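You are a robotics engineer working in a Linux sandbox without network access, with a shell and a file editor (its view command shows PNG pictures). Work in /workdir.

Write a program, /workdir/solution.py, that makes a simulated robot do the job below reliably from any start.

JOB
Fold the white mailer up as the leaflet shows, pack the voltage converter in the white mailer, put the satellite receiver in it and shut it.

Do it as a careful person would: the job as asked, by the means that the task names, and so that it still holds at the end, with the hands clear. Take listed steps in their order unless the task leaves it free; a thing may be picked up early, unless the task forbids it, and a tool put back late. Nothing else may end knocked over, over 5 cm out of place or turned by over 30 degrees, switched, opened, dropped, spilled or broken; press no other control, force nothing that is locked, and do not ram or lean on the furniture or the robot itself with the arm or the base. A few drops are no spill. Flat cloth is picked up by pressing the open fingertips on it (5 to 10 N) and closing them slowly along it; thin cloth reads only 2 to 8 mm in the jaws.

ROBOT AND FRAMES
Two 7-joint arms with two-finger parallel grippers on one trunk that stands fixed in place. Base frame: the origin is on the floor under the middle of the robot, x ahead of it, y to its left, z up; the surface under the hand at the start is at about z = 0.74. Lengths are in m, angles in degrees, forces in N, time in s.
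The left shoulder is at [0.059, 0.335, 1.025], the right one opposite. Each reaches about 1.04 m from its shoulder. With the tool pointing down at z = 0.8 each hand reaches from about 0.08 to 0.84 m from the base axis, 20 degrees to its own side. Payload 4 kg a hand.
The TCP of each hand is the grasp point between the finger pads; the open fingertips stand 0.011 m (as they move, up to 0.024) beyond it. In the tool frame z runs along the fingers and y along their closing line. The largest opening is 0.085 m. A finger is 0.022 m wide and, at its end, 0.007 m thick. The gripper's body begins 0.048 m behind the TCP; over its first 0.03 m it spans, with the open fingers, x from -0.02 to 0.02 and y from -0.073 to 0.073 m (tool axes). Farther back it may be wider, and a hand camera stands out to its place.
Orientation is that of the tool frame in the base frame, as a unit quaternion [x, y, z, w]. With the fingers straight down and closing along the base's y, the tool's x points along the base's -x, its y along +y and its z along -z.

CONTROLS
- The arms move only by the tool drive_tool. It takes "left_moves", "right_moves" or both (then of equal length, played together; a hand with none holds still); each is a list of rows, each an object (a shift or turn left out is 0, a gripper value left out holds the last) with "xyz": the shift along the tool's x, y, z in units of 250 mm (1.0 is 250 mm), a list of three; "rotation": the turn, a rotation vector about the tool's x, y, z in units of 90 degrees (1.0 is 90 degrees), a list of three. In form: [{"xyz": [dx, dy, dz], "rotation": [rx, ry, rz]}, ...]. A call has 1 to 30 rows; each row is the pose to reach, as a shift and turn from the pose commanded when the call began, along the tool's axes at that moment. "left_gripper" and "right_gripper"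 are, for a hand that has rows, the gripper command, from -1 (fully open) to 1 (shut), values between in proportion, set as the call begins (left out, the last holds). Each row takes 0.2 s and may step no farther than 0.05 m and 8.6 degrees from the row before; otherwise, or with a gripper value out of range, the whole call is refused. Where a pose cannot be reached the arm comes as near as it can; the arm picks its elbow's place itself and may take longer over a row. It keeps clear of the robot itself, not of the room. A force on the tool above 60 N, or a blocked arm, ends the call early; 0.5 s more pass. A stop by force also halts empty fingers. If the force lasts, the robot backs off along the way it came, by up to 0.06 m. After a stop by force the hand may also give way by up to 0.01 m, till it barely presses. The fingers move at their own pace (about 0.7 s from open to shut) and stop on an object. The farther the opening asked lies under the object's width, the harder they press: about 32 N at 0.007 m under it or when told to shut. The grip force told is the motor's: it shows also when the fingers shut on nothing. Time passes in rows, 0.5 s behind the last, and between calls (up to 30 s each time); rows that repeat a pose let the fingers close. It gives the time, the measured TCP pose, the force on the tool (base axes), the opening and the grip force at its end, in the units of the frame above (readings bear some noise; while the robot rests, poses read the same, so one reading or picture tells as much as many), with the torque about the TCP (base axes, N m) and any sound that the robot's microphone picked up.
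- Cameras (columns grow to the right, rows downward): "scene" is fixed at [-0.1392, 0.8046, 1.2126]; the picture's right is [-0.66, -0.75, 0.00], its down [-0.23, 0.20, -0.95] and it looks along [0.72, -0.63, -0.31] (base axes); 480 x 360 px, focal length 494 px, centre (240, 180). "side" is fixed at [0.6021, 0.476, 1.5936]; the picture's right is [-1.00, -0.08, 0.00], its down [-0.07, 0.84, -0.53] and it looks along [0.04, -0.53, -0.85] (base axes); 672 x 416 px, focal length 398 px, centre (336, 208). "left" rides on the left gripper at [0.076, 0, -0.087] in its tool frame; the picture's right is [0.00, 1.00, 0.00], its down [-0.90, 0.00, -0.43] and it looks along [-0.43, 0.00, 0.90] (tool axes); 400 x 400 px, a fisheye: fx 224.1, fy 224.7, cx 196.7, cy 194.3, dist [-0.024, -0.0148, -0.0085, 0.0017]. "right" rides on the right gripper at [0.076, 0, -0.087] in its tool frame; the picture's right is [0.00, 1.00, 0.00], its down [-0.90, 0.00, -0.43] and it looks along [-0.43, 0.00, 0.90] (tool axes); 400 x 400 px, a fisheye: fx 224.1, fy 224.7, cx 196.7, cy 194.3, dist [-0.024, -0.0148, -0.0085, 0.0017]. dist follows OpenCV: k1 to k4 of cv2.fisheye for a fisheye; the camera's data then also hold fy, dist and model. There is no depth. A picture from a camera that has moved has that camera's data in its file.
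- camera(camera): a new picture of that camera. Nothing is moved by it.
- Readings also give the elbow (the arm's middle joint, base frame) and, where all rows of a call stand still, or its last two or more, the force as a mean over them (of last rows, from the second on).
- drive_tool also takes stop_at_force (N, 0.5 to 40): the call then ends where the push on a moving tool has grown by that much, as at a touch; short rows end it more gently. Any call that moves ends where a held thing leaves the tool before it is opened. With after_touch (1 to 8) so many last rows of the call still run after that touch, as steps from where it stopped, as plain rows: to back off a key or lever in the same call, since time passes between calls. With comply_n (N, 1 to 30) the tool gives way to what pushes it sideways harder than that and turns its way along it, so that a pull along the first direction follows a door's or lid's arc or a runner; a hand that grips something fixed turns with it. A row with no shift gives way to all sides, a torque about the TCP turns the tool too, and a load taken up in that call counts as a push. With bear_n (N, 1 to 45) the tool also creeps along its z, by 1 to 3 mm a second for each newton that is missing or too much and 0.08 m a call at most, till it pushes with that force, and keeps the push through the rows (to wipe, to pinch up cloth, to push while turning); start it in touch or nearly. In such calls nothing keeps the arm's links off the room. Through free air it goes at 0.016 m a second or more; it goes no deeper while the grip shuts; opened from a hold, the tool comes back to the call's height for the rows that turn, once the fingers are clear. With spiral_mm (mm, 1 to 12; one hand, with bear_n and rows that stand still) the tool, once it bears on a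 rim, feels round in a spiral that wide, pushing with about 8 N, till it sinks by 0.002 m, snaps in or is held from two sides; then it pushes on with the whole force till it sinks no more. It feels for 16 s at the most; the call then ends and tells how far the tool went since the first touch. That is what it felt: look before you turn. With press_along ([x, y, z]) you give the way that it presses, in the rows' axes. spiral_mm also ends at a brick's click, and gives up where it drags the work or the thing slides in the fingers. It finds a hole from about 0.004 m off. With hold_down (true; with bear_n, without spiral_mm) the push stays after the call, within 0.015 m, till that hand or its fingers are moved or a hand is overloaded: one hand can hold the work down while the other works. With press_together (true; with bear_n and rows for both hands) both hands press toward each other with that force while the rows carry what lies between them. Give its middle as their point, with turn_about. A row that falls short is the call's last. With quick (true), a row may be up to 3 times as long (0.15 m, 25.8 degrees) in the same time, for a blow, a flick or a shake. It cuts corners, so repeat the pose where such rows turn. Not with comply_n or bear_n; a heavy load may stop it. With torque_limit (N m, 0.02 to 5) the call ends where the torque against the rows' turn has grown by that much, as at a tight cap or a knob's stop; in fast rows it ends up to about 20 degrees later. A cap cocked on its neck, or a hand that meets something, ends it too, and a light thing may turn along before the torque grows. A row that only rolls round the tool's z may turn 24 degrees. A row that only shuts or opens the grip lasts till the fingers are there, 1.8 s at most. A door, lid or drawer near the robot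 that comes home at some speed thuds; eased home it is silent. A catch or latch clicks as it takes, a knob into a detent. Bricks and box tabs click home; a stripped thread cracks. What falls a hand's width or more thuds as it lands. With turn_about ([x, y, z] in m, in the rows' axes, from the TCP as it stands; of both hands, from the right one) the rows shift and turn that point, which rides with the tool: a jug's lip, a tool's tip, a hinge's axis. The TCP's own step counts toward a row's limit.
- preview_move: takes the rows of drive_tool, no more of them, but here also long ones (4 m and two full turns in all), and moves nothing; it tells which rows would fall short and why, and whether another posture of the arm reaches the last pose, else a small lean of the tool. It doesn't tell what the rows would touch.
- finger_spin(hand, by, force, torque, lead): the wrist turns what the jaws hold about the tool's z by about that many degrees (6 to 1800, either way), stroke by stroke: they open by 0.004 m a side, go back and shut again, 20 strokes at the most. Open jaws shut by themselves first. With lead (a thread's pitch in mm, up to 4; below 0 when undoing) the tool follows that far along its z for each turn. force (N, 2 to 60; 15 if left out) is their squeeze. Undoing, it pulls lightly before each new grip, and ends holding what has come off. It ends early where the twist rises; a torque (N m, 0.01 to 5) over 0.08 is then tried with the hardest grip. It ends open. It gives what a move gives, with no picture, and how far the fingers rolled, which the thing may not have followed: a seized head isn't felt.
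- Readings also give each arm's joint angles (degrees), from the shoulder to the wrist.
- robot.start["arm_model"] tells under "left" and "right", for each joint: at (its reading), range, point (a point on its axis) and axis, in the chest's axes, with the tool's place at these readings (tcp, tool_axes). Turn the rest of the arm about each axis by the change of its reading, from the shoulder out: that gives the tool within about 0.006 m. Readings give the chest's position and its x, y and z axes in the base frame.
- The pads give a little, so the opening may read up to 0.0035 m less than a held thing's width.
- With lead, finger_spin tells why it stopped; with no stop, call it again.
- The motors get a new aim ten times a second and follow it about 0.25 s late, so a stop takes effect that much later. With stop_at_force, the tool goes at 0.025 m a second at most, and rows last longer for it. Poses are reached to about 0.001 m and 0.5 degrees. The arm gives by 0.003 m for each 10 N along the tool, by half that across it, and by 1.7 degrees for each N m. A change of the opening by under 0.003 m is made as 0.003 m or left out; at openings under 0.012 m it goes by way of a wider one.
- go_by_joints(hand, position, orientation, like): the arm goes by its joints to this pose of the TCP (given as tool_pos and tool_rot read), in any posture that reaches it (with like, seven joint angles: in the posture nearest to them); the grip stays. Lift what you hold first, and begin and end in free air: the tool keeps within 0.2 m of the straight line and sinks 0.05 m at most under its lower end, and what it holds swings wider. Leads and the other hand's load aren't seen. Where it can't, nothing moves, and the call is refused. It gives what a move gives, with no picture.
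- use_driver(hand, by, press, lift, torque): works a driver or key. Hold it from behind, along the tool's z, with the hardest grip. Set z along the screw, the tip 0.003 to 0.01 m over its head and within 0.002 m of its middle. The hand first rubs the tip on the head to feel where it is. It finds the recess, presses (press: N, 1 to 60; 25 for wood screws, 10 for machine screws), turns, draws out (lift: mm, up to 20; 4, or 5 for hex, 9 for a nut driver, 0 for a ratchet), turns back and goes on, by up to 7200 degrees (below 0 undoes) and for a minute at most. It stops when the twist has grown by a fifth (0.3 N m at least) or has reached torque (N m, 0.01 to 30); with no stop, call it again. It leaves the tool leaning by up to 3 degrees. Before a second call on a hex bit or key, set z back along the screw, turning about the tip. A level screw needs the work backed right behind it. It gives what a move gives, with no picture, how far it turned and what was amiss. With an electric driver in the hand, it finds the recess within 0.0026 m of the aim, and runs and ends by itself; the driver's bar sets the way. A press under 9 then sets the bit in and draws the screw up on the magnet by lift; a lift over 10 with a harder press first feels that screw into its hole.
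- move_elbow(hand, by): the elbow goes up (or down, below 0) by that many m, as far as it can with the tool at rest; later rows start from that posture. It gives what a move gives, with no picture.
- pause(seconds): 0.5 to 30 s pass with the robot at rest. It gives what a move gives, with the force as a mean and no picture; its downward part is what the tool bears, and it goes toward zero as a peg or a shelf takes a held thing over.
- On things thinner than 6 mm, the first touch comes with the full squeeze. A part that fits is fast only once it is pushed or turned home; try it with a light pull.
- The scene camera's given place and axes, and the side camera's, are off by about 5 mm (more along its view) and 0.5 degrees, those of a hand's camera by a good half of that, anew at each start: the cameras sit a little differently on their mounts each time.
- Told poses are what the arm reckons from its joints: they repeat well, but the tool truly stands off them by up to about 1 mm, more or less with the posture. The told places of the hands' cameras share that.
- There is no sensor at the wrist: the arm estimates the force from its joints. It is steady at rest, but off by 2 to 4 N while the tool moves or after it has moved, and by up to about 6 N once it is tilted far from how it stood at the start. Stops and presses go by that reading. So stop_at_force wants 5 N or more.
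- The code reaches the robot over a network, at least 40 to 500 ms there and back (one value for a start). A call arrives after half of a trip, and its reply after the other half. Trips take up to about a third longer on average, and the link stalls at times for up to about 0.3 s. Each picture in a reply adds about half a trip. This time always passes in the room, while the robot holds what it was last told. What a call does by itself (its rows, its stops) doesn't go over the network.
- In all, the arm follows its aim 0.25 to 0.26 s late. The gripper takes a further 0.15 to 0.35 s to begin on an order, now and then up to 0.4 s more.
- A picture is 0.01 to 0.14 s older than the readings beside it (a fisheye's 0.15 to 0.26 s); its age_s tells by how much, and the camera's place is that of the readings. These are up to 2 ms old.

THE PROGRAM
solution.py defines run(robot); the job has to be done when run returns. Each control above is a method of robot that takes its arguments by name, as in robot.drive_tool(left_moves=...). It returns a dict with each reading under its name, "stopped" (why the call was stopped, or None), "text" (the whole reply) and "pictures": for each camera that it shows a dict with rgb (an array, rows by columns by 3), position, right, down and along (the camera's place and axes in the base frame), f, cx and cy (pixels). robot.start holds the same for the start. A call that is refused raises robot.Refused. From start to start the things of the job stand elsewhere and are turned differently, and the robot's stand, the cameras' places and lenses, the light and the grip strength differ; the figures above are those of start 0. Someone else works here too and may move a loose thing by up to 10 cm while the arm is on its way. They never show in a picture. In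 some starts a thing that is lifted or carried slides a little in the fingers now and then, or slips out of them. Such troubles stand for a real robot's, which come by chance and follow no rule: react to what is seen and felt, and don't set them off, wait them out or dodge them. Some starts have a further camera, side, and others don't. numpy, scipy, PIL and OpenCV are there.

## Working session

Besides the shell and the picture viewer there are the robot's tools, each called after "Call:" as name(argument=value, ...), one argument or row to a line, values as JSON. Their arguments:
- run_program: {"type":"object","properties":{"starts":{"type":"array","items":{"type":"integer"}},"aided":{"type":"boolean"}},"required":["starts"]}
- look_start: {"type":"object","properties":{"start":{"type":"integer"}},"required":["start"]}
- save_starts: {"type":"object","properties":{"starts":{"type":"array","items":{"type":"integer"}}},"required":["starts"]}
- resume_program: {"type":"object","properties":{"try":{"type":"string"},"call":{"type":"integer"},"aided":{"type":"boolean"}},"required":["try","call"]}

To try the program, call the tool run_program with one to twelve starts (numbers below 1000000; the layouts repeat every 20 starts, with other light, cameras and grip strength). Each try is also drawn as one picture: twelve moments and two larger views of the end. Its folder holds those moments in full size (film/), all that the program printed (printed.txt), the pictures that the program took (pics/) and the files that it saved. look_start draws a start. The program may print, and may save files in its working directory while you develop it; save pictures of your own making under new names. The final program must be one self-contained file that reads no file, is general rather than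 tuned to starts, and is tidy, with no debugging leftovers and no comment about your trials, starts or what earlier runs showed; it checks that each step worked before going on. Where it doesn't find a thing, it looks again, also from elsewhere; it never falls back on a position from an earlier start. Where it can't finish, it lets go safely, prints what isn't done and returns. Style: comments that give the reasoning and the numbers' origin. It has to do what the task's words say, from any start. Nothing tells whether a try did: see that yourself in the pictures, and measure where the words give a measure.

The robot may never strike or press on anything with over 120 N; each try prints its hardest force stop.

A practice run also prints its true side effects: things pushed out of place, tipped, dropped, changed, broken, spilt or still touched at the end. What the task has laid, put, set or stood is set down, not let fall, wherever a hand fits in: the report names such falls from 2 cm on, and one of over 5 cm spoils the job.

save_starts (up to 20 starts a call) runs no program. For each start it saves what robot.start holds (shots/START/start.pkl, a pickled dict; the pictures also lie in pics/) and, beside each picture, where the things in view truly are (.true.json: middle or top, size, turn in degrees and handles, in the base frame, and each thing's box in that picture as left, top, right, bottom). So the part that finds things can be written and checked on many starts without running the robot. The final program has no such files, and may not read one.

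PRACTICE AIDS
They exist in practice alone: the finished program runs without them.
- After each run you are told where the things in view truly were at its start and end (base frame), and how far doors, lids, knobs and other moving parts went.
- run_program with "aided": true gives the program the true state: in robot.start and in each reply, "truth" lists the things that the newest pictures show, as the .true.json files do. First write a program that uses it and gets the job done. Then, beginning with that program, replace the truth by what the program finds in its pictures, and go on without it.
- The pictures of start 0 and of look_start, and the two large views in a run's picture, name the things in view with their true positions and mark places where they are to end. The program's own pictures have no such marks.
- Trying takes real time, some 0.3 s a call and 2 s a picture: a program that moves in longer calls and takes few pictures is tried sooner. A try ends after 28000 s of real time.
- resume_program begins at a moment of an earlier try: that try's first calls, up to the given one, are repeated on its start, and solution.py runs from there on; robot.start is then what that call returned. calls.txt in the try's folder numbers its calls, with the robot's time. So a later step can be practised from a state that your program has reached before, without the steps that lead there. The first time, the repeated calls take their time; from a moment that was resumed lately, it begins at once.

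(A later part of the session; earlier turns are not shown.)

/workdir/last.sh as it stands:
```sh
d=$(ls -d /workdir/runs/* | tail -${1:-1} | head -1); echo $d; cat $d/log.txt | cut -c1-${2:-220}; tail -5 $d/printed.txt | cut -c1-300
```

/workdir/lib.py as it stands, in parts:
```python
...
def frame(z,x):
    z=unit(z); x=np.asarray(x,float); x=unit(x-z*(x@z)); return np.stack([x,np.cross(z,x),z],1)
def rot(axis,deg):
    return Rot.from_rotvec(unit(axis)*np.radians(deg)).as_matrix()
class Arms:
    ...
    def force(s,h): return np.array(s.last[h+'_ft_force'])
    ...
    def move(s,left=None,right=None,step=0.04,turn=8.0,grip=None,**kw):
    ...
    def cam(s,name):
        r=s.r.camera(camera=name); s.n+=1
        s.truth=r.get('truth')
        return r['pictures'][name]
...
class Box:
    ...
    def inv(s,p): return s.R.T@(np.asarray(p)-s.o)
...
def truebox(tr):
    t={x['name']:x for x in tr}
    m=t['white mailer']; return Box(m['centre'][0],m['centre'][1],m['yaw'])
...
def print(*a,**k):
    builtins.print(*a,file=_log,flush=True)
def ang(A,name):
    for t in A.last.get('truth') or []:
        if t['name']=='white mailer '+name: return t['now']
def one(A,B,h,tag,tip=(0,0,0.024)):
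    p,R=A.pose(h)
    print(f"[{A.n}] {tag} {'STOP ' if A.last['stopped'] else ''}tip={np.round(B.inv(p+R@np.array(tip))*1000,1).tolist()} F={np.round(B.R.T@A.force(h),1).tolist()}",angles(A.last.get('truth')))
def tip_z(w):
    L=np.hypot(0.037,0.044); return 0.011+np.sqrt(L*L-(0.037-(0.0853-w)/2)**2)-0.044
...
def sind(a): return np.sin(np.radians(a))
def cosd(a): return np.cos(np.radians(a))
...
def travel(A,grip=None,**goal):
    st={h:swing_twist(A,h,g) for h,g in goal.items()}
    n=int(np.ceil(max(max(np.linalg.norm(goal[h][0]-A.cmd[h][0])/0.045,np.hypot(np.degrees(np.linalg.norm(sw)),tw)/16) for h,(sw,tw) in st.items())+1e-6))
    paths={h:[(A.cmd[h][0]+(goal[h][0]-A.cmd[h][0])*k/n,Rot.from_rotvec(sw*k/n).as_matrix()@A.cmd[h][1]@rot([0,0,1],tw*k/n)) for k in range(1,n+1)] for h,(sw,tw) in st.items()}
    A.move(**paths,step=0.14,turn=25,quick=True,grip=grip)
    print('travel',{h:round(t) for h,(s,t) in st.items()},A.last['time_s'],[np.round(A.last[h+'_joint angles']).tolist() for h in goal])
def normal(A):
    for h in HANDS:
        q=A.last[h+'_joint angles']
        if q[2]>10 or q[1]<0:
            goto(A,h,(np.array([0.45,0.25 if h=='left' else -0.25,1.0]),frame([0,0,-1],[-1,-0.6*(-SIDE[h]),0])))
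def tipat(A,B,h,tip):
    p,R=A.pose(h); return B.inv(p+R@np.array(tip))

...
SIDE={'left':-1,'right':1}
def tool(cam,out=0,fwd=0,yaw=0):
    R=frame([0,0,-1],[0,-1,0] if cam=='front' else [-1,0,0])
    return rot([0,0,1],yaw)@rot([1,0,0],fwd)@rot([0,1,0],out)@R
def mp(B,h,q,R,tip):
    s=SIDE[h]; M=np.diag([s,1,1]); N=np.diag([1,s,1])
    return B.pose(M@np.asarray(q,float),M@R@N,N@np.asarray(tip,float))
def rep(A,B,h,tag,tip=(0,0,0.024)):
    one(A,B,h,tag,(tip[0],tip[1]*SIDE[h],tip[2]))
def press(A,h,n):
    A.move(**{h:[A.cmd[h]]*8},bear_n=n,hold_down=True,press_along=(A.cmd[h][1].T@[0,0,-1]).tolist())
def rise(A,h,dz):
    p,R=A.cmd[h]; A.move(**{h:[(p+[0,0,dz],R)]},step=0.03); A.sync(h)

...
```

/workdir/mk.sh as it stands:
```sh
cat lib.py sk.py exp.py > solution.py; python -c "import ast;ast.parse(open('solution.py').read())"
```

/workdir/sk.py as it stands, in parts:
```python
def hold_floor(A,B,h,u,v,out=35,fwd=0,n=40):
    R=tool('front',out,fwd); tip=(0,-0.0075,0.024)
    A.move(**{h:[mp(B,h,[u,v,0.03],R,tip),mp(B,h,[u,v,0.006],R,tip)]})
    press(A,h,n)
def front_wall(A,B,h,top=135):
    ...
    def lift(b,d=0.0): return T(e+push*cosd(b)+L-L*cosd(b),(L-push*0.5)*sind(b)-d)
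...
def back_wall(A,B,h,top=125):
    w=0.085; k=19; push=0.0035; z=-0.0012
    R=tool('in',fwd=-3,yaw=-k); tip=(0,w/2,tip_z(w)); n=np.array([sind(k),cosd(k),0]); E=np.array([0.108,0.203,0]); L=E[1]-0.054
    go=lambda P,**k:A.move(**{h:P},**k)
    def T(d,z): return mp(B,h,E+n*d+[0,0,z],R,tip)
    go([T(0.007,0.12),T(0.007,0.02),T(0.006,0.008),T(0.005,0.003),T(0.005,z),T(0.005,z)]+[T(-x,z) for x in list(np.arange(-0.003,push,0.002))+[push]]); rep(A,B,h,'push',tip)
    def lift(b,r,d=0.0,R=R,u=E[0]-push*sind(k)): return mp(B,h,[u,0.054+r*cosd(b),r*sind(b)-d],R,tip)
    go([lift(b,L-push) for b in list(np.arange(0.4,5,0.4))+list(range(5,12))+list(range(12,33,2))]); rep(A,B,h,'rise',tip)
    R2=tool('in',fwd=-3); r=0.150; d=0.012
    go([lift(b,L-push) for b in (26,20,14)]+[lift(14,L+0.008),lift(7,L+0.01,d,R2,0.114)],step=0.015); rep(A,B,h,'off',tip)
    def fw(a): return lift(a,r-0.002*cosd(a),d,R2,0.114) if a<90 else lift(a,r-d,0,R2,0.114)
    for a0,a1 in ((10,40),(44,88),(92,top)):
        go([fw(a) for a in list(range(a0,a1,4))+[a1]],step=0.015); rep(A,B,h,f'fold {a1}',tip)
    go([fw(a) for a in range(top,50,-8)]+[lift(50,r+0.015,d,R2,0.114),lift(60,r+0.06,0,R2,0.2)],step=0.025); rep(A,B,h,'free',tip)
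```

```bash
cd /workdir && python - <<'E'
s=open('lib.py').read()
s=s.replace('''def tool(cam,out=0,fwd=0,yaw=0):
    R=frame([0,0,-1],[0,-1,0] if cam=='front' else [-1,0,0])
    return rot([0,0,1],yaw)@rot([1,0,0],fwd)@rot([0,1,0],out)@R''','''def tool(cam,out=0,fwd=0,yaw=0):
    roll={'front':0,'in':90}.get(cam,cam)
    return rot([0,0,1],yaw)@rot([1,0,0],fwd)@rot([0,1,0],out)@rot([0,0,1],-roll)@frame([0,0,-1],[0,-1,0])''')
s=s.replace('''    one(A,B,h,tag,(tip[0],tip[1]*SIDE[h],tip[2]))''','''    o='left' if h=='right' else 'right'
    one(A,B,h,f"{tag} t={A.last['time_s']:.0f} oF={A.force(o)[2]:.0f} el={A.last['right_elbow'][1]:.2f}",(tip[0],tip[1]*SIDE[h],tip[2]))''')
open('lib.py','w').write(s)
s=open('sk.py').read()
s=s.replace("list(range(12,33,2))]","list(range(12,45,2))]").replace("for b in (26,20,14)]+[lift(14,L+0.008),lift(7,L+0.01,d,R2,0.114)]","for b in (36,28,20,14)]+[lift(14,L+0.008),lift(5,L+0.01,d,R2,0.114)]").replace("((10,40),","((5,40),")
s+='''
def ear(A,B,h,t,th,top=165):
    O=np.array([0.09,t*0.054,0.0015]); r=np.array([0,t*cosd(th),sind(th)]); nrm=np.array([0,-t*sind(th),cosd(th)]); u=np.array([1.,0,0])
    def at(e,a0=None,r0=None,off=0):
        if t>0: R=tool('front',np.interp(e,[20,130],[30,15]),th-90+np.interp(e,[10,60,130,165],[30,18,18,23]))
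        else: R=tool('front',0,max(0,75-th))
        if a0 is None: a0=np.interp(e,[0,60],[0.04,0.036]); r0=np.interp(e,[0,60],[0.028,0.024])
        a=cosd(e)*u+sind(e)*nrm; n=-sind(e)*u+cosd(e)*nrm
        return mp(B,h,O+a0*a+r0*r-n*(0.0015+0.011*abs(R[:,0]@n)+0.0076*abs(R[:,1]@n)+off),R,(0,0,0.024))
    def up(P,dz): return (P[0]+[0,0,dz],P[1])
    go=lambda P,**k:A.move(**{h:P},**k)
    first=at(0,0.062,0.054,-0.03 if t>0 else 0.012)
    travel(A,**{h:up(first,0.03)},grip={h:0})
    go([first,at(0,0.062,0.054,0.008),at(0,off=0.008)],step=0.015); rep(A,B,h,'behind')
    go([at(e) for e in range(0,91,10)]); rep(A,B,h,'90')
    go([at(e) for e in list(range(100,top,10))+[top]]); rep(A,B,h,'top')
    go([at(e) for e in range(top-10,65,-12)]+[at(65),up(at(60),0.06)],step=0.02); rep(A,B,h,'free')
'''
open('sk.py','w').write(s)
E
cat > exp.py <<'E'
def run(robot):
    A=Arms(robot); B=truebox(robot.start['truth']); normal(A)
    travel(A,right=mp(B,'right',[0.04,-0.12,0.08],tool('in',fwd=3),(0,-0.0425,0.011)),left=mp(B,'left',[0.08,0.03,0.08],tool('front',35),(0,0,0.024)),grip={'left':0})
    hold_floor(A,B,'left',0.06,0.03)
    front_wall(A,B,'right')
    rise(A,'left',0.03)
    hold_floor(A,B,'left',0.078,-0.036,fwd=8)
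    back_wall(A,B,'right')
    rise(A,'left',0.03)
    hold_floor(A,B,'left',0.06,0.0)
    ear(A,B,'right',1,62); ear(A,B,'right',-1,66)
    A.cam('scene')
E
./mk.sh
```

```text
(no output)
```

Call:
run_program(
  starts=[4],
  aided=true,
)

```text
start 4: the program ran to its end; ended at 88 s after 32 calls; force stops 0; side effects: pm box is still touched; picture: runs/025_start4/film.png
truly, at the start (base frame, m): white mailer middle [0.368, 0.089, 0.741], turned -97.0 degrees; voltage converter middle [0.596, -0.269, 0.761], turned 116.0 degrees; white mailer inside top [0.372, 0.088, 0.743], turned -97.0 degrees; satellite receiver middle [0.512, -0.311, 0.761], turned 116.0 degrees; small work board middle [0.554, -0.29, 0.746], turned 116.0 degrees; white mailer back wall middle [0.452, 0.078, 0.741], turned to -0.0 degrees (shut 90.0, open 0.0); white mailer lid middle [0.534, 0.068, 0.741], turned to -0.0 degrees (shut 90.0, open 0.0); white mailer left back ear middle [0.464, 0.192, 0.741], turned to 0.0 degrees (shut 90.0, open 0.0); white mailer right back ear middle [0.437, -0.034, 0.741], turned to 0.0 degrees (shut 90.0, open 0.0); white mailer left lid wing middle [0.547, 0.172, 0.741], turned to 0.0 degrees (shut 90.0, open 0.0); white mailer right lid wing middle [0.522, -0.035, 0.741], turned to 0.0 degrees (shut 90.0, open 0.0); white mailer left outer wall middle [0.383, 0.212, 0.741], turned to -0.0 degrees (shut 90.0, open 0.0); white mailer right outer wall middle [0.353, -0.034, 0.741], turned to -0.0 degrees (shut 90.0, open 0.0); white mailer tuck flap middle [0.613, 0.059, 0.741], turned to -0.0 degrees (shut 90.0, open 0.0); white mailer front wall middle [0.285, 0.099, 0.741], turned to 0.0 degrees (shut 90.0, open 0.0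); white mailer left wall top middle [0.387, 0.246, 0.741], turned to 0.0 degrees (shut 90.0, open 0.0)
truly, at the end (base frame, m): white mailer middle [0.366, 0.087, 0.741], turned -98.0 degrees; voltage converter middle [0.596, -0.269, 0.761], turned 116.0 degrees; white mailer inside top [0.37, 0.087, 0.743], turned -98.0 degrees; satellite receiver middle [0.512, -0.311, 0.761], turned 116.0 degrees; white mailer left outer wall middle [0.384, 0.21, 0.742], turned to 0.0 degrees (shut 90.0, open 0.0); white mailer left back ear middle [0.456, 0.189, 0.762], turned to -0.0 degrees (shut 90.0, open 0.0); white mailer left wall top middle [0.388, 0.243, 0.742], turned to -0.0 degrees (shut 90.0, open 0.0); white mailer left front ear middle [0.3, 0.212, 0.742], turned to 0.0 degrees (shut 90.0, open 0.0); white mailer back wall middle [0.441, 0.076, 0.763], turned to 44.1 degrees (shut 90.0, open 0.0); white mailer front wall middle [0.283, 0.099, 0.742], turned to 0.3 degrees (shut 90.0, open 0.0); white mailer right outer wall middle [0.348, -0.036, 0.742], turned to 0.1 degrees (shut 90.0, open 0.0); white mailer right front ear middle [0.268, -0.014, 0.742], turned to 0.0 degrees (shut 90.0, open 0.0); white mailer left inner wall middle [0.393, 0.276, 0.742], turned to -0.0 degrees (shut 90.0, open 0.0); white mailer right wall top middle [0.344, -0.069, 0.742], turned to -0.0 degrees (shut 90.0, open 0.0); white mailer right back ear middle [0.411, -0.014, 0.779], turned to 80.2 degrees (shut 90.0, open 0.0); white mailer right inner wall middle [0.339, -0.102, 0.742], turned to -0.0 degrees (shut 90.0, open 0.0)
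truly, parts that move: white mailer back wall turns from 90 (shut) to 0 (open) degrees: -0 at the start, -0 to 117.9 on the way, 44.1 at the end; white mailer lid turns from 90 (shut) to 0 (open) degrees: -0 at the start, -0 to 13.9 on the way, 0.8 at the end; white mailer left back ear turns from 90 (shut) to 0 (open) degrees: 0 at the start, 0 to 0 on the way, -0 at the end; white mailer right back ear turns from 90 (shut) to 0 (open) degrees: 0 at the start, 0 to 157 on the way, 80.2 at the end; white mailer left lid wing turns from 90 (shut) to 0 (open) degrees: 0 at the start, -19.1 to 0 on the way, -5.6 at the end; white mailer right lid wing turns from 90 (shut) to 0 (open) degrees: 0 at the start, 0 to 9.3 on the way, 1.4 at the end; white mailer left outer wall turns from 90 (shut) to 0 (open) degrees: -0 at the start, -0 to -0 on the way, 0 at the end; white mailer right outer wall turns from 90 (shut) to 0 (open) degrees: -0 at the start, -0 to 0.1 on the way, 0.1 at the end
```

```bash
cd /workdir && ./last.sh
```

```text
/workdir/runs/025_start4
travel {'right': 97, 'left': 7} 3.0 [[80.0, 35.0, 28.0, 105.0, -19.0, 43.0, 40.0], [-41.0, 49.0, -56.0, 119.0, 8.0, 30.0, 176.0]]
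[4] push t=10 oF=40 el=-0.05 tip=[40.0, -113.9, -0.1] F=[0.2, -8.7, 3.8] M[0.368, 0.089, 0.741] -97.0 tilt0
[5] rise t=15 oF=40 el=-0.07 tip=[40.0, -96.2, 37.6] F=[0.2, -2.2, 0.2] M[0.369, 0.088, 0.741] -96.0 tilt0
[6] fold t=22 oF=40 el=-0.07 tip=[40.3, -19.4, 38.3] F=[-0.0, -0.8, 1.7] M[0.369, 0.088, 0.741] -96.0 tilt0
[7] free t=25 oF=40 el=-0.10 tip=[40.9, -105.2, 90.1] F=[0.2, -1.8, -1.9] M[0.369, 0.088, 0.741] -96.0 tilt0
[11] push t=33 oF=39 el=-0.09 tip=[109.8, 204.6, -0.3] F=[2.3, 7.0, 3.4] M[0.369, 0.088, 0.742] -97.0 tilt0
[13] rise t=42 oF=40 el=-0.11 tip=[106.7, 158.2, 101.4] F=[-0.9, 1.0, -0.1] M[0.368, 0.088, 0.742] -97.0 tilt0 BW=1.4 L=0.7
[14] off t=45 oF=39 el=-0.11 tip=[113.9, 212.0, 1.7] F=[-2.7, 0.4, 1.6] M[0.368, 0.088, 0.742] -97.0 tilt0 L=0.7 BW=1.4
[15] fold 40 t=48 oF=40 el=-0.13 tip=[118.2, 172.8, 85.4] F=[4.6, 5.8, 2.2] M[0.366, 0.087, 0.742] -98.0 tilt0 RLW=9.0 L=13.9 BW=26.6
[16] fold 88 t=50 oF=40 el=-0.15 tip=[114.1, 59.1, 138.3] F=[-0.6, 2.7, -0.6] M[0.366, 0.087, 0.742] -98.0 tilt0 RLW=5.6 L=8.8 BW=81.4
[17] fold 125 t=53 oF=39 el=-0.16 tip=[113.9, -25.1, 113.7] F=[-0.9, 2.5, 4.0] M[0.366, 0.087, 0.742] -98.0 tilt0 RLW=9.3 LLW=-19.1 BW=117.9 L=8.3
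[18] free t=58 oF=40 el=-0.19 tip=[199.9, 158.9, 181.2] F=[-1.1, -0.9, 2.7] M[0.366, 0.087, 0.742] -98.0 tilt0 RLW=1.5 BW=54.1 LLW=-5.6 L=1.0
travel {'right': -91} 64.1 [[-19.0, 39.0, -50.0, 124.0, 15.0, 12.0, 140.0]]
[23] behind t=66 oF=39 el=-0.38 tip=[129.6, 85.8, 16.2] F=[-0.7, -0.4, 1.3] M[0.366, 0.087, 0.741] -98.0 tilt0 RBE=6.1 RLW=1.4 BW=53.9
[24] 90 t=70 oF=39 el=-0.33 tip=[99.3, 34.2, 39.2] F=[0.9, -0.4, 3.1] M[0.366, 0.087, 0.741] -98.0 tilt0 RBE=95.3 RLW=1.4 BW=63.5
[25] top t=72 oF=39 el=-0.26 tip=[58.4, 47.0, 32.5] F=[-1.3, -2.8, 3.6] M[0.366, 0.087, 0.741] -98.0 tilt0 RBE=157.0 BW=44.1 RLW=1.4 L=0.8
[26] free t=75 oF=39 el=-0.39 tip=[119.7, 44.6, 94.2] F=[-0.0, -2.1, 2.2] M[0.366, 0.087, 0.741] -98.0 tilt0 RBE=80.2 RLW=1.4 BW=44.1
travel {'right': -4} 76.8 [[52.0, 24.0, -15.0, 127.0, 30.0, 30.0, 82.0]]
[28] behind t=79 oF=39 el=-0.15 tip=[129.3, -83.1, 19.0] F=[0.9, -0.6, 0.6] M[0.366, 0.087, 0.741] -98.0 tilt0 BW=44.1 RBE=80.2
[29] 90 t=82 oF=39 el=-0.16 tip=[99.3, -31.5, 38.3] F=[-0.4, -2.3, 0.6] M[0.366, 0.087, 0.741] -98.0 tilt0 RBE=80.2 BW=44.1
[30] top t=84 oF=39 el=-0.13 tip=[59.0, -43.4, 33.0] F=[-1.6, -1.1, 1.3] M[0.366, 0.087, 0.741] -98.0 tilt0 BW=44.1 RBE=80.2
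[31] free t=87 oF=39 el=-0.21 tip=[119.9, -41.9, 94.1] F=[-1.0, -1.8, 1.0] M[0.366, 0.087, 0.741] -98.0 tilt0 BW=44.1 RBE=80.2
```

```bash
cd /workdir && cat >> lib.py <<'E'
REF={'front wall':(0,-0.054),'back wall':(0,0.054)}
for _n,_s in (('right',1),('left',-1)):
    REF[_n+' outer wall']=(_s*0.0934,0)
FLAT={'front wall':(0,-0.0843),'back wall':(0,0.0845),'lid':(0,0.167),'tuck flap':(0,0.2467)}
for _n,_s in (('right',1),('left',-1)):
    FLAT.update({_n+' outer wall':(_s*0.1238,0),_n+' wall top':(_s*0.1576,0),_n+' inner wall':(_s*0.191,0)})
def finebox(tr):
    a=[];b=[]
    for t in tr:
        n=t['name'][13:]
        if t['name']=='white mailer': a.append((0,0)); b.append(t['centre'][:2]); y0=t['yaw']
        if n in REF: a.append(REF[n]); b.append(t['pivot'][:2])
        if n in FLAT and abs(t['centre'][2]-0.7415)<0.0015: a.append(FLAT[n]); b.append(t['centre'][:2])
    a=np.array(a); b=np.array(b); A_=a-a.mean(0); B_=b-b.mean(0)
    y=np.degrees(np.arctan2((A_[:,0]*B_[:,1]-A_[:,1]*B_[:,0]).sum(),(A_*B_).sum()))
    if len(a)<4: y=y0
    o=b.mean(0)-rot([0,0,1],y)[:2,:2]@a.mean(0)
    return Box(o[0],o[1],y)
def drift(A,B):
    N=finebox(A.last['truth']); return f"drift={np.round(B.inv(N.o)[:2]*1000,1).tolist()},{N.yaw-B.yaw:.2f}"
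E
cat > exp.py <<'E'
def run(robot):
    A=Arms(robot); B=finebox(robot.start['truth']); normal(A); h='right'
    travel(A,right=mp(B,'right',[0.04,-0.12,0.08],tool('in',fwd=3),(0,-0.0425,0.011)),left=mp(B,'left',[0.08,0.03,0.08],tool('front',35),(0,0,0.024)),grip={'left':0})
    for hu,u,push in ((0.06,0.04,0.0055),(0.06,0.04,0.0035),(0.02,0.03,0.0055)):
        hold_floor(A,B,'left',hu,0.03,n=45); B=finebox(A.last['truth']); print('---',hu,u,push)
        L=0.0605; e=-0.1145; w=.085; z=-0.0012
        R=tool('in',fwd=3); tip=(0.0,-w/2,tip_z(w))
        def T(v,z): return mp(B,h,[u,v,z],R,tip)
        def lift(b,d=0.0): return T(e+push*cosd(b)+L-L*cosd(b),(L-push*0.5)*sind(b)-d)
        go=lambda P,**k:A.move(**{h:P},**k)
        go([T(e-0.006,0.02),T(e-0.006,0.008),T(e-0.005,0.003),T(e-0.005,z),T(e-0.005,z)]+[T(e+x,z) for x in list(np.arange(-0.003,push,0.002))+[push]]); rep(A,B,h,'push '+drift(A,B),tip)
        for b in ([0,0,0,0],[0,0.5],[1,2],[3,4],[5,6,7,8]):
            go([lift(x) for x in b]); rep(A,B,h,f'rise {b[-1]} '+drift(A,B),tip)
        go([lift(4),lift(1),T(e-0.008,0.003),T(e-0.008,0.02)],step=0.01); rep(A,B,h,'off '+drift(A,B),tip)
        rise(A,'left',0.03)
E
./mk.sh
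```

```text
(no output)
```

Call:
run_program(
  starts=[4],
  aided=true,
)

```text
start 4: the program ran to its end; ended at 48 s after 31 calls; force stops 0; side effects: none; picture: runs/026_start4/film.png
truly, at the start (base frame, m): white mailer middle [0.368, 0.089, 0.741], turned -97.0 degrees; voltage converter middle [0.596, -0.269, 0.761], turned 116.0 degrees; white mailer inside top [0.372, 0.088, 0.743], turned -97.0 degrees; satellite receiver middle [0.512, -0.311, 0.761], turned 116.0 degrees; small work board middle [0.554, -0.29, 0.746], turned 116.0 degrees; white mailer back wall middle [0.452, 0.078, 0.741], turned to -0.0 degrees (shut 90.0, open 0.0); white mailer lid middle [0.534, 0.068, 0.741], turned to -0.0 degrees (shut 90.0, open 0.0); white mailer left back ear middle [0.464, 0.192, 0.741], turned to 0.0 degrees (shut 90.0, open 0.0); white mailer right back ear middle [0.437, -0.034, 0.741], turned to 0.0 degrees (shut 90.0, open 0.0); white mailer left lid wing middle [0.547, 0.172, 0.741], turned to 0.0 degrees (shut 90.0, open 0.0); white mailer right lid wing middle [0.522, -0.035, 0.741], turned to 0.0 degrees (shut 90.0, open 0.0); white mailer left outer wall middle [0.383, 0.212, 0.741], turned to -0.0 degrees (shut 90.0, open 0.0); white mailer right outer wall middle [0.353, -0.034, 0.741], turned to -0.0 degrees (shut 90.0, open 0.0); white mailer tuck flap middle [0.613, 0.059, 0.741], turned to -0.0 degrees (shut 90.0, open 0.0); white mailer front wall middle [0.285, 0.099, 0.741], turned to 0.0 degrees (shut 90.0, open 0.0); white mailer left wall top middle [0.387, 0.246, 0.741], turned to 0.0 degrees (shut 90.0, open 0.0)
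truly, at the end (base frame, m): white mailer middle [0.37, 0.088, 0.742], turned -96.0 degrees; voltage converter middle [0.596, -0.269, 0.761], turned 116.0 degrees; white mailer inside top [0.374, 0.088, 0.743], turned -96.0 degrees; satellite receiver middle [0.512, -0.311, 0.761], turned 116.0 degrees; white mailer front wall middle [0.286, 0.098, 0.742], turned to 1.2 degrees (shut 90.0, open 0.0); white mailer back wall middle [0.454, 0.079, 0.741], turned to 0.0 degrees (shut 90.0, open 0.0); white mailer right front ear middle [0.274, -0.016, 0.742], turned to -0.0 degrees (shut 90.0, open 0.0); white mailer left outer wall middle [0.383, 0.211, 0.742], turned to 0.0 degrees (shut 90.0, open 0.0); white mailer left back ear middle [0.465, 0.192, 0.742], turned to 0.0 degrees (shut 90.0, open 0.0); white mailer right outer wall middle [0.356, -0.035, 0.742], turned to 0.0 degrees (shut 90.0, open 0.0); white mailer left wall top middle [0.387, 0.245, 0.742], turned to -0.0 degrees (shut 90.0, open 0.0); white mailer lid middle [0.536, 0.07, 0.742], turned to 0.0 degrees (shut 90.0, open 0.0); white mailer left front ear middle [0.3, 0.21, 0.742], turned to -0.0 degrees (shut 90.0, open 0.0); white mailer right wall top middle [0.352, -0.069, 0.742], turned to 0.0 degrees (shut 90.0, open 0.0); white mailer right back ear middle [0.44, -0.034, 0.742], turned to 0.0 degrees (shut 90.0, open 0.0); white mailer left lid wing middle [0.548, 0.173, 0.742], turned to 0.0 degrees (shut 90.0, open 0.0)
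truly, parts that move: white mailer back wall turns from 90 (shut) to 0 (open) degrees: -0 at the start, -0 to -0 on the way, 0 at the end; white mailer lid turns from 90 (shut) to 0 (open) degrees: -0 at the start, -0 to -0 on the way, 0 at the end; white mailer left back ear turns from 90 (shut) to 0 (open) degrees: 0 at the start, 0 to 0 on the way, 0 at the end; white mailer right back ear turns from 90 (shut) to 0 (open) degrees: 0 at the start, 0 to 0 on the way, 0 at the end; white mailer left lid wing turns from 90 (shut) to 0 (open) degrees: 0 at the start, 0 to 0 on the way, 0 at the end; white mailer right lid wing turns from 90 (shut) to 0 (open) degrees: 0 at the start, 0 to 0 on the way, 0 at the end; white mailer left outer wall turns from 90 (shut) to 0 (open) degrees: -0 at the start, -0 to -0 on the way, 0 at the end; white mailer right outer wall turns from 90 (shut) to 0 (open) degrees: -0 at the start, -0 to -0 on the way, 0 at the end
```

```bash
cd /workdir && ./last.sh | sed 's/M\[.*tilt0//; s/el=[-0-9.]*//'
```

```text
/workdir/runs/026_start4
travel {'right': 97, 'left': 7} 3.1 [[80.0, 35.0, 28.0, 105.0, -19.0, 43.0, 40.0], [-41.0, 50.0, -57.0, 119.0, 9.0, 31.0, 175.0]]
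--- 0.06 0.04 0.0055
[4] push drift=[-0.0, 0.1],-0.06 t=10 oF=45  tip=[40.4, -114.3, -0.5] F=[-0.6, -8.4, 3.4] 
[5] rise 0 drift=[-0.1, 0.1],0.06 t=11 oF=45  tip=[40.8, -114.0, -0.3] F=[-1.2, -8.4, 0.5] 
[6] rise 0.5 drift=[0.0, 0.4],0.18 t=12 oF=45  tip=[40.8, -114.0, -0.1] F=[-1.4, -8.5, 0.0] 
[7] rise 2 drift=[0.1, 0.5],0.27 t=13 oF=45  tip=[41.2, -113.4, 1.0] F=[-1.1, -7.9, -0.1]  FW=1.0
[8] rise 4 drift=[0.1, 0.5],0.27 t=14 oF=45  tip=[41.2, -113.1, 2.9] F=[0.0, -7.7, -0.1]  FW=2.9
[9] rise 8 drift=[0.1, 0.8],0.37 t=16 oF=45  tip=[41.7, -112.7, 6.4] F=[-1.0, -8.2, -0.9]  FW=6.2
[10] off drift=[0.1, 0.8],0.38 t=18 oF=45  tip=[40.1, -123.4, 20.5] F=[1.1, 0.4, -1.8]  FW=1.1
--- 0.06 0.04 0.0035
[14] push drift=[0.0, 0.0],0.00 t=24 oF=43  tip=[40.3, -114.2, -0.2] F=[0.5, -8.8, 3.1]  FW=1.1
[15] rise 0 drift=[0.2, 0.0],0.01 t=26 oF=43  tip=[40.2, -114.1, -0.1] F=[0.2, -8.9, 1.6]  FW=1.1
[16] rise 0.5 drift=[0.2, 0.0],0.03 t=27 oF=43  tip=[40.4, -114.0, -0.0] F=[-0.1, -8.8, -0.2]  FW=1.2
[17] rise 2 drift=[0.2, 0.4],0.08 t=28 oF=43  tip=[40.6, -113.8, 0.8] F=[-0.3, -8.0, -0.9]  FW=2.0
[18] rise 4 drift=[0.3, 0.6],0.19 t=29 oF=43  tip=[40.8, -113.4, 2.6] F=[-0.4, -7.2, -1.7]  FW=3.7
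[19] rise 8 drift=[0.3, 0.7],0.22 t=30 oF=43  tip=[40.9, -113.2, 6.6] F=[-0.2, -5.6, -1.7]  FW=6.5
[20] off drift=[0.4, 0.7],0.23 t=32 oF=43  tip=[40.5, -123.0, 20.1] F=[-0.2, 0.4, 0.5]  FW=1.1
--- 0.02 0.03 0.0055
[24] push drift=[0.1, 0.0],0.01 t=40 oF=43  tip=[30.0, -114.3, -0.3] F=[1.6, -9.1, 4.2]  FW=1.0
[25] rise 0 drift=[0.1, 0.1],0.01 t=41 oF=43  tip=[30.0, -114.2, -0.2] F=[-0.4, -10.2, 0.7]  FW=1.1
[26] rise 0.5 drift=[0.1, 0.1],0.01 t=42 oF=43  tip=[30.1, -114.2, -0.2] F=[-0.3, -10.1, 0.8]  FW=1.1
[27] rise 2 drift=[0.2, 0.1],0.05 t=43 oF=43  tip=[30.0, -114.1, 0.7] F=[-0.3, -9.0, 0.1]  FW=1.7
[28] rise 4 drift=[0.1, 0.1],0.04 t=44 oF=43  tip=[29.9, -113.9, 3.1] F=[-0.7, -8.9, -0.9]  FW=4.0
[29] rise 8 drift=[0.1, 0.1],0.04 t=46 oF=43  tip=[30.0, -113.7, 7.1] F=[-0.7, -6.9, -1.1]  FW=7.9
[30] off drift=[0.2, 0.1],0.05 t=47 oF=43  tip=[29.6, -122.4, 20.6] F=[0.4, -0.7, -0.2]  FW=1.2
```

```bash
cd /workdir && python - <<'E'
s=open('sk.py').read()
i=s.index('def ear(')
new='''def hold_floor(A,B,h,u,v,out=35,fwd=0,n=45,over=0.03):
    R=tool('front',out,fwd); tip=(0,-0.0075,0.024)
    A.move(**{h:[mp(B,h,[u,v,over],R,tip),mp(B,h,[u,v,0.005],R,tip)]})
    press(A,h,n)
def where(A,B,h,tip):
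    s=SIDE[h]; return tipat(A,B,h,(tip[0],s*tip[1],tip[2]))*[s,1,1]
def hook(A,B,h,E,n,R,tip,L,top,push=0.0045,m=None):
    # E edge point, n its outward normal, m the outward normal of the hinge L behind it
    E=np.array(E,float); n=np.array(n,float); m=n if m is None else np.array(m,float); Z=np.array([0,0,1.])
    go=lambda P,**k:A.move(**{h:[mp(B,h,q,R,tip) for q in P]},**k)
    for k in range(3):
        z=-0.0012*Z
        go([E+0.007*n+0.02*Z,E+0.007*n+0.008*Z,E+0.006*n+0.003*Z,E+0.006*n+z,E+0.006*n+z]+[E-x*n+z for x in (-0.004,-0.002,0,0.002,push)]+[E-push*n])
        d=-push
        for j in range(3):
            lag=(where(A,B,h,tip)-E)@n-d
            if abs(lag-push)<0.001: break
            d-=push-lag; go([E+d*n+z,E+d*n])
        rep(A,B,h,f'push lag={lag*1000:.1f} d={d*1000:.1f}',tip)
        E=E+(d+lag)*n; E0=E-push*n; r=L-push*0.7
        def arc(b): return E0-m*r*(1-cosd(b))+Z*r*sind(b)
        hs=list(np.arange(0.001,0.012,0.001))+list(np.arange(0.012,0.03,0.002))+list(np.arange(0.03,r*sind(top),0.004))
        go([arc(np.degrees(np.arcsin(x/r))) for x in hs]+[arc(top)])
        lag=(where(A,B,h,tip)-arc(top))@m
        rep(A,B,h,f'rise lag={lag*1000:.1f}',tip)
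        go([arc(top*0.75),arc(top*0.5),arc(top*0.3),arc(top*0.3)+0.013*n],step=0.015)
        if lag>0.0013: return E
    raise SystemExit
def front_wall(A,B,h,top=140):
    u=0.03; L=0.0605; w=.085
    R=tool('in',fwd=3); tip=(0.0,-w/2,tip_z(w))
    e=hook(A,B,h,[u,-0.1145,0],[0,-1,0],R,tip,L,36)[1]; hv=e+L
    go=lambda P,**k:A.move(**{h:P},**k)
    def T(v,z): return mp(B,h,[u,v,z],R,tip)
    d=0.012
    def fw(a): return T(hv-(L-0.003)*cosd(a),L*sind(a)-d) if a<90 else T(hv+0.001-(L-d)*cosd(a)-0.0015*sind(a),0.0025+(L-d)*sind(a)-0.0015*cosd(a))
    go([T(e-0.008,0.004)]+[fw(a) for a in list(range(16,top,6))+[top]],step=0.01); rep(A,B,h,'fold',tip)
    go([fw(a) for a in range(top,60,-12)]+[T(e+0.02,0.05),T(e+0.02,0.09)],step=0.02); rep(A,B,h,'free',tip)
def back_wall(A,B,h,top,a0=None):
    w=0.085; k=19; tip=(0,w/2,tip_z(w)); R=tool('in',fwd=-3); r=0.150; d=0.014
    go=lambda P,**k:A.move(**{h:P},**k)
    def at(b,r,d=0.0,u=0.114): return mp(B,h,[u,0.054+r*cosd(b),r*sind(b)-d],R,tip)
    def fw(a): return at(a,r-0.0005,d) if a<90 else at(a,r-d)
    if a0 is None:
        R1=tool('in',fwd=-3,yaw=-k)
        go([mp(B,h,[0.11,0.21,0.1],R1,tip)])
        hook(A,B,h,[0.108,0.2045,0],[sind(k),cosd(k),0],R1,tip,0.1505,42,0.004,[0,1,0])
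        go([at(8,r+0.01,d)]); a0=8
    else:
        go([at(a0-12,r,d-0.06),at(a0-12,r,d)],step=0.02); a0-=8
    go([fw(a) for a in list(range(a0,top,5))+[top]],step=0.015); rep(A,B,h,f'fold {top}',tip)
    lo=top*0.5-12
    go([fw(a) for a in np.arange(top,lo,-8)]+[at(lo,r,d),at(lo,r,d-0.06)],step=0.025); rep(A,B,h,'free',tip)
'''
s=new+s[i:]
s+='''
def right_up(A,B,h,n=30):
    R=tool('in'); u=0.091
    go=lambda P,**k:A.move(**{h:P},**k)
    w=0.075
    def T(z,w): return mp(B,h,[u,0,z],R,(0,0,tip_z(w)))
    travel(A,**{h:T(0.09,w)},grip={h:w})
    go([T(0.07,w),T(0.062,w),T(0.059,w)],step=0.01); rep(A,B,h,'touch',(0,0,tip_z(w)))
    for w,z in ((0.06,0.058),(0.045,0.056),(0.03,0.052),(0.016,0.045)):
        go([T(z,w)]*2,grip={h:w}); rep(A,B,h,f'w={A.last[h+"_grip_width"]}',(0,0,tip_z(w)))
    press(A,h,n); rep(A,B,h,'held',(0,0,tip_z(w)))
'''
open('sk.py','w').write(s)
E
cat > exp.py <<'E'
def run(robot):
    A=Arms(robot); B=finebox(robot.start['truth']); normal(A)
    travel(A,right=mp(B,'right',[0.03,-0.12,0.08],tool('in',fwd=3),(0,-0.0425,0.011)),left=mp(B,'left',[0.04,0.03,0.08],tool('front',35),(0,0,0.024)),grip={'left':0})
    hold_floor(A,B,'left',0.025,0.03)
    front_wall(A,B,'right')
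    rise(A,'left',0.03)
    hold_floor(A,B,'left',0.02,-0.025)
    back_wall(A,B,'right',100)
    rise(A,'left',0.03)
    hold_floor(A,B,'left',0.19,-0.01,out=20)
    back_wall(A,B,'right',146,48)
    print(drift(A,B))
    ear(A,B,'right',1,66); ear(A,B,'right',-1,68)
    print(drift(A,B))
    right_up(A,B,'right')
    print(drift(A,B))
    A.cam('scene')
E
./mk.sh
```

```text
(no output)
```

Call:
run_program(
  starts=[4],
  aided=true,
)

```text
start 4: the program ran to its end; ended at 35 s after 12 calls; force stops 0; side effects: pm box is still touched; picture: runs/027_start4/film.png
truly, at the start (base frame, m): white mailer middle [0.368, 0.089, 0.741], turned -97.0 degrees; voltage converter middle [0.596, -0.269, 0.761], turned 116.0 degrees; white mailer inside top [0.372, 0.088, 0.743], turned -97.0 degrees; satellite receiver middle [0.512, -0.311, 0.761], turned 116.0 degrees; small work board middle [0.554, -0.29, 0.746], turned 116.0 degrees; white mailer back wall middle [0.452, 0.078, 0.741], turned to -0.0 degrees (shut 90.0, open 0.0); white mailer lid middle [0.534, 0.068, 0.741], turned to -0.0 degrees (shut 90.0, open 0.0); white mailer left back ear middle [0.464, 0.192, 0.741], turned to 0.0 degrees (shut 90.0, open 0.0); white mailer right back ear middle [0.437, -0.034, 0.741], turned to 0.0 degrees (shut 90.0, open 0.0); white mailer left lid wing middle [0.547, 0.172, 0.741], turned to 0.0 degrees (shut 90.0, open 0.0); white mailer right lid wing middle [0.522, -0.035, 0.741], turned to 0.0 degrees (shut 90.0, open 0.0); white mailer left outer wall middle [0.383, 0.212, 0.741], turned to -0.0 degrees (shut 90.0, open 0.0); white mailer right outer wall middle [0.353, -0.034, 0.741], turned to -0.0 degrees (shut 90.0, open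 0.0); white mailer tuck flap middle [0.613, 0.059, 0.741], turned to -0.0 degrees (shut 90.0, open 0.0); white mailer front wall middle [0.285, 0.099, 0.741], turned to 0.0 degrees (shut 90.0, open 0.0); white mailer left wall top middle [0.387, 0.246, 0.741], turned to 0.0 degrees (shut 90.0, open 0.0)
truly, at the end (base frame, m): white mailer middle [0.369, 0.088, 0.741], turned -97.0 degrees; voltage converter middle [0.596, -0.269, 0.761], turned 116.0 degrees; white mailer inside top [0.373, 0.088, 0.743], turned -97.0 degrees; satellite receiver middle [0.512, -0.311, 0.761], turned 116.0 degrees; white mailer front wall middle [0.285, 0.098, 0.742], turned to 0.0 degrees (shut 90.0, open 0.0); white mailer back wall middle [0.453, 0.078, 0.742], turned to 0.0 degrees (shut 90.0, open 0.0); white mailer right front ear middle [0.273, -0.015, 0.742], turned to -0.0 degrees (shut 90.0, open 0.0); white mailer left outer wall middle [0.383, 0.211, 0.742], turned to 0.0 degrees (shut 90.0, open 0.0); white mailer left back ear middle [0.465, 0.191, 0.742], turned to 0.0 degrees (shut 90.0, open 0.0); white mailer right outer wall middle [0.354, -0.035, 0.742], turned to 0.0 degrees (shut 90.0, open 0.0); white mailer left wall top middle [0.387, 0.245, 0.742], turned to -0.0 degrees (shut 90.0, open 0.0); white mailer left front ear middle [0.3, 0.211, 0.742], turned to -0.0 degrees (shut 90.0, open 0.0); white mailer lid middle [0.535, 0.069, 0.742], turned to -0.0 degrees (shut 90.0, open 0.0); white mailer right wall top middle [0.35, -0.068, 0.742], turned to -0.0 degrees (shut 90.0, open 0.0); white mailer right back ear middle [0.438, -0.034, 0.742], turned to 0.0 degrees (shut 90.0, open 0.0); white mailer left lid wing middle [0.548, 0.172, 0.742], turned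 to 0.0 degrees (shut 90.0, open 0.0)
truly, parts that move: white mailer back wall turns from 90 (shut) to 0 (open) degrees: -0 at the start, -0 to -0 on the way, 0 at the end; white mailer lid turns from 90 (shut) to 0 (open) degrees: -0 at the start, -0 to -0 on the way, -0 at the end; white mailer left back ear turns from 90 (shut) to 0 (open) degrees: 0 at the start, 0 to 0 on the way, 0 at the end; white mailer right back ear turns from 90 (shut) to 0 (open) degrees: 0 at the start, 0 to 0 on the way, 0 at the end; white mailer left lid wing turns from 90 (shut) to 0 (open) degrees: 0 at the start, 0 to 0 on the way, 0 at the end; white mailer right lid wing turns from 90 (shut) to 0 (open) degrees: 0 at the start, 0 to 0 on the way, 0 at the end; white mailer left outer wall turns from 90 (shut) to 0 (open) degrees: -0 at the start, -0 to -0 on the way, 0 at the end; white mailer right outer wall turns from 90 (shut) to 0 (open) degrees: -0 at the start, -0 to -0 on the way, 0 at the end
```

```bash
cd /workdir && ./last.sh | sed 's/M\[.*tilt/T/'
```

```text
/workdir/runs/027_start4
travel {'right': 97, 'left': 7} 2.8 [[81.0, 36.0, 28.0, 103.0, -19.0, 44.0, 39.0], [-34.0, 48.0, -54.0, 120.0, 3.0, 26.0, 176.0]]
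[4] push lag=4.2 d=-4.5 t=10 oF=45 el=-0.04 tip=[29.8, -114.2, -0.2] F=[-1.0, -7.5, 0.5] T0
[5] rise lag=0.3 t=14 oF=45 el=-0.06 tip=[30.0, -99.1, 33.7] F=[-0.0, -1.5, 0.3] T0
[7] push lag=4.1 d=-4.5 t=19 oF=44 el=-0.04 tip=[30.3, -113.9, -0.1] F=[-0.8, -7.4, 2.8] T0
[8] rise lag=0.1 t=24 oF=45 el=-0.06 tip=[30.3, -98.6, 33.9] F=[-1.1, -2.8, -0.7] T0
[10] push lag=4.3 d=-4.5 t=28 oF=44 el=-0.04 tip=[30.2, -113.7, -0.4] F=[-1.6, -9.1, 2.5] T0
[11] rise lag=-0.0 t=34 oF=44 el=-0.06 tip=[29.9, -98.2, 34.1] F=[-0.9, -0.8, 1.1] T0
```

```bash
cd /workdir && cat > exp.py <<'E'
def run(robot):
    A=Arms(robot); B=finebox(robot.start['truth']); normal(A); h='right'
    travel(A,right=mp(B,'right',[0.03,-0.12,0.08],tool('in',fwd=3),(0,-0.0425,0.011)),left=mp(B,'left',[0.04,0.03,0.08],tool('front',35),(0,0,0.024)),grip={'left':0})
    hold_floor(A,B,'left',0.025,0.03)
    L=0.0605; w=.085; n=np.array([0,-1.,0]); Z=np.array([0,0,1.]); E=np.array([0.03,-0.1145,0]); push=0.0045
    for lean,groups in ((3,([1,2,3],[4,5,6],[7,8,9],[10,11,12],[14,16],[18,20],[22,24,26],[28,30,34])),(6,([1,2,3,4,5,6],[7,8,9,10,11,12],[14,16,18,20])),(1,([1,2,3,4,5,6],[7,8,9,10,11,12],[14,16,18,20]))):
        R=tool('in',fwd=lean); tip=(0.0,-w/2,tip_z(w)); print('lean',lean)
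        go=lambda P,**k:A.move(**{h:[mp(B,h,q,R,tip) for q in P]},**k)
        z=-0.0012*Z
        go([E+0.02*n+0.03*Z,E-0.01*n+0.03*Z,E-0.012*n+0.002*Z,E-0.012*n+0.03*Z,E+0.02*n+0.03*Z],step=0.015)
        go([E+0.007*n+0.02*Z,E+0.007*n+0.008*Z,E+0.006*n+0.003*Z,E+0.006*n+z,E+0.006*n+z]+[E-x*n+z for x in (-0.004,-0.002,0,0.002,push)]+[E-push*n]); rep(A,B,h,'push',tip)
        E0=E-push*n; r=L-push*0.7
        def arc(b): return E0-n*r*(1-cosd(b))+Z*r*sind(b)
        for g in groups:
            go([arc(np.degrees(np.arcsin(x/1000/r))) for x in g]); a=ang(A,'front wall') or 0
            q=where(A,B,h,tip); d=q-[0,-0.054,0.0015]
            rep(A,B,h,f'{g[-1]} panel r={(-d[1]*cosd(a)+d[2]*sind(a))*1000:.1f} n={(d[1]*sind(a)+d[2]*cosd(a))*1000:.1f}',tip)
        go([arc(10),arc(10)+0.02*n],step=0.01)
E
./mk.sh
```

```text
(no output)
```

Call:
run_program(
  starts=[4],
  aided=true,
)

```text
start 4: the program ran to its end; ended at 49 s after 26 calls; force stops 0; side effects: pm box is still touched; picture: runs/028_start4/film.png
truly, at the start (base frame, m): white mailer middle [0.368, 0.089, 0.741], turned -97.0 degrees; voltage converter middle [0.596, -0.269, 0.761], turned 116.0 degrees; white mailer inside top [0.372, 0.088, 0.743], turned -97.0 degrees; satellite receiver middle [0.512, -0.311, 0.761], turned 116.0 degrees; small work board middle [0.554, -0.29, 0.746], turned 116.0 degrees; white mailer back wall middle [0.452, 0.078, 0.741], turned to -0.0 degrees (shut 90.0, open 0.0); white mailer lid middle [0.534, 0.068, 0.741], turned to -0.0 degrees (shut 90.0, open 0.0); white mailer left back ear middle [0.464, 0.192, 0.741], turned to 0.0 degrees (shut 90.0, open 0.0); white mailer right back ear middle [0.437, -0.034, 0.741], turned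 to 0.0 degrees (shut 90.0, open 0.0); white mailer left lid wing middle [0.547, 0.172, 0.741], turned to 0.0 degrees (shut 90.0, open 0.0); white mailer right lid wing middle [0.522, -0.035, 0.741], turned to 0.0 degrees (shut 90.0, open 0.0); white mailer left outer wall middle [0.383, 0.212, 0.741], turned to -0.0 degrees (shut 90.0, open 0.0); white mailer right outer wall middle [0.353, -0.034, 0.741], turned to -0.0 degrees (shut 90.0, open 0.0); white mailer tuck flap middle [0.613, 0.059, 0.741], turned to -0.0 degrees (shut 90.0, open 0.0); white mailer front wall middle [0.285, 0.099, 0.741], turned to 0.0 degrees (shut 90.0, open 0.0); white mailer left wall top middle [0.387, 0.246, 0.741], turned to 0.0 degrees (shut 90.0, open 0.0)
truly, at the end (base frame, m): white mailer middle [0.369, 0.088, 0.741], turned -97.0 degrees; voltage converter middle [0.596, -0.269, 0.761], turned 116.0 degrees; white mailer inside top [0.373, 0.088, 0.743], turned -97.0 degrees; satellite receiver middle [0.512, -0.311, 0.761], turned 116.0 degrees; white mailer front wall middle [0.285, 0.098, 0.742], turned to 0.0 degrees (shut 90.0, open 0.0); white mailer back wall middle [0.453, 0.078, 0.742], turned to 0.0 degrees (shut 90.0, open 0.0); white mailer right front ear middle [0.272, -0.015, 0.742], turned to 0.0 degrees (shut 90.0, open 0.0); white mailer left outer wall middle [0.384, 0.211, 0.742], turned to 0.0 degrees (shut 90.0, open 0.0); white mailer left back ear middle [0.465, 0.191, 0.742], turned to 0.0 degrees (shut 90.0, open 0.0); white mailer right outer wall middle [0.354, -0.035, 0.741], turned to 0.0 degrees (shut 90.0, open 0.0); white mailer left wall top middle [0.388, 0.245, 0.742], turned to -0.0 degrees (shut 90.0, open 0.0); white mailer left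 front ear middle [0.3, 0.211, 0.742], turned to 0.0 degrees (shut 90.0, open 0.0); white mailer lid middle [0.535, 0.068, 0.742], turned to -0.0 degrees (shut 90.0, open 0.0); white mailer right wall top middle [0.35, -0.068, 0.742], turned to -0.0 degrees (shut 90.0, open 0.0); white mailer right back ear middle [0.437, -0.035, 0.742], turned to 0.0 degrees (shut 90.0, open 0.0); white mailer left lid wing middle [0.548, 0.172, 0.742], turned to 0.0 degrees (shut 90.0, open 0.0)
truly, parts that move: white mailer back wall turns from 90 (shut) to 0 (open) degrees: -0 at the start, -0 to -0 on the way, 0 at the end; white mailer lid turns from 90 (shut) to 0 (open) degrees: -0 at the start, -0 to -0 on the way, -0 at the end; white mailer left back ear turns from 90 (shut) to 0 (open) degrees: 0 at the start, 0 to 0 on the way, 0 at the end; white mailer right back ear turns from 90 (shut) to 0 (open) degrees: 0 at the start, 0 to 0 on the way, 0 at the end; white mailer left lid wing turns from 90 (shut) to 0 (open) degrees: 0 at the start, 0 to 0 on the way, 0 at the end; white mailer right lid wing turns from 90 (shut) to 0 (open) degrees: 0 at the start, 0 to 0 on the way, 0 at the end; white mailer left outer wall turns from 90 (shut) to 0 (open) degrees: -0 at the start, -0 to -0 on the way, 0 at the end; white mailer right outer wall turns from 90 (shut) to 0 (open) degrees: -0 at the start, -0 to -0 on the way, 0 at the end
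```

```bash
cd /workdir && ./last.sh | sed 's/M\[.*tilt/T/; s/el=[-0-9.]*//'
```

```text
/workdir/runs/028_start4
travel {'right': 97, 'left': 7} 2.8 [[81.0, 36.0, 28.0, 103.0, -19.0, 44.0, 39.0], [-34.0, 48.0, -54.0, 120.0, 3.0, 26.0, 176.0]]
lean 3
[5] push t=12 oF=45  tip=[30.0, -114.0, -0.3] F=[0.1, -6.7, 1.9] T0
[6] 3 panel r=60.3 n=-1.7 t=14 oF=45  tip=[30.0, -114.3, 2.0] F=[-1.5, -6.2, -0.8] T0 FW=2.1
[7] 6 panel r=59.8 n=-1.5 t=15 oF=45  tip=[30.2, -113.7, 5.3] F=[-0.8, -6.6, -2.4] T0 FW=5.0
[8] 9 panel r=59.8 n=-1.6 t=16 oF=45  tip=[30.3, -113.5, 8.0] F=[-0.8, -7.0, -2.1] T0 FW=7.7
[9] 12 panel r=59.7 n=-0.8 t=17 oF=45  tip=[30.5, -113.0, 11.0] F=[-0.6, -6.1, -3.2] T0 FW=9.9
[10] 16 panel r=53.8 n=14.1 t=18 oF=44  tip=[30.0, -107.8, 15.6] F=[-0.1, -0.2, 0.9] T0
[11] 20 panel r=53.0 n=18.4 t=20 oF=45  tip=[30.1, -107.0, 19.9] F=[-0.7, -1.5, -0.4] T0
[12] 26 panel r=50.0 n=24.8 t=21 oF=45  tip=[30.5, -104.0, 26.3] F=[-0.8, -0.3, -1.0] T0
[13] 34 panel r=44.9 n=32.6 t=22 oF=45  tip=[30.3, -98.9, 34.1] F=[-0.2, -0.9, -1.3] T0
lean 6
[16] push t=29 oF=44  tip=[30.1, -113.9, 0.1] F=[-0.5, -7.5, 1.4] T0
[17] 6 panel r=59.6 n=-1.4 t=31 oF=44  tip=[29.9, -113.6, 4.7] F=[-1.0, -7.7, -0.8] T0 FW=4.4
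[18] 12 panel r=59.4 n=-1.2 t=33 oF=45  tip=[30.1, -112.7, 10.4] F=[-0.4, -6.6, -1.9] T0 FW=9.7
[19] 20 panel r=52.6 n=18.7 t=34 oF=45  tip=[29.8, -106.5, 20.3] F=[0.7, -0.6, -0.9] T0
lean 1
[22] push t=42 oF=45  tip=[29.1, -113.8, -0.2] F=[-1.8, -8.0, 1.9] T0
[23] 6 panel r=59.4 n=-1.9 t=44 oF=45  tip=[29.1, -113.4, 4.5] F=[-3.4, -7.3, -1.4] T0 FW=4.7
[24] 12 panel r=59.4 n=-1.0 t=46 oF=45  tip=[29.7, -112.8, 9.9] F=[-3.8, -6.4, -2.4] T0 FW=9.1
[25] 20 panel r=52.0 n=18.4 t=47 oF=45  tip=[29.7, -106.0, 19.9] F=[-0.7, -1.2, 0.7] T0
```

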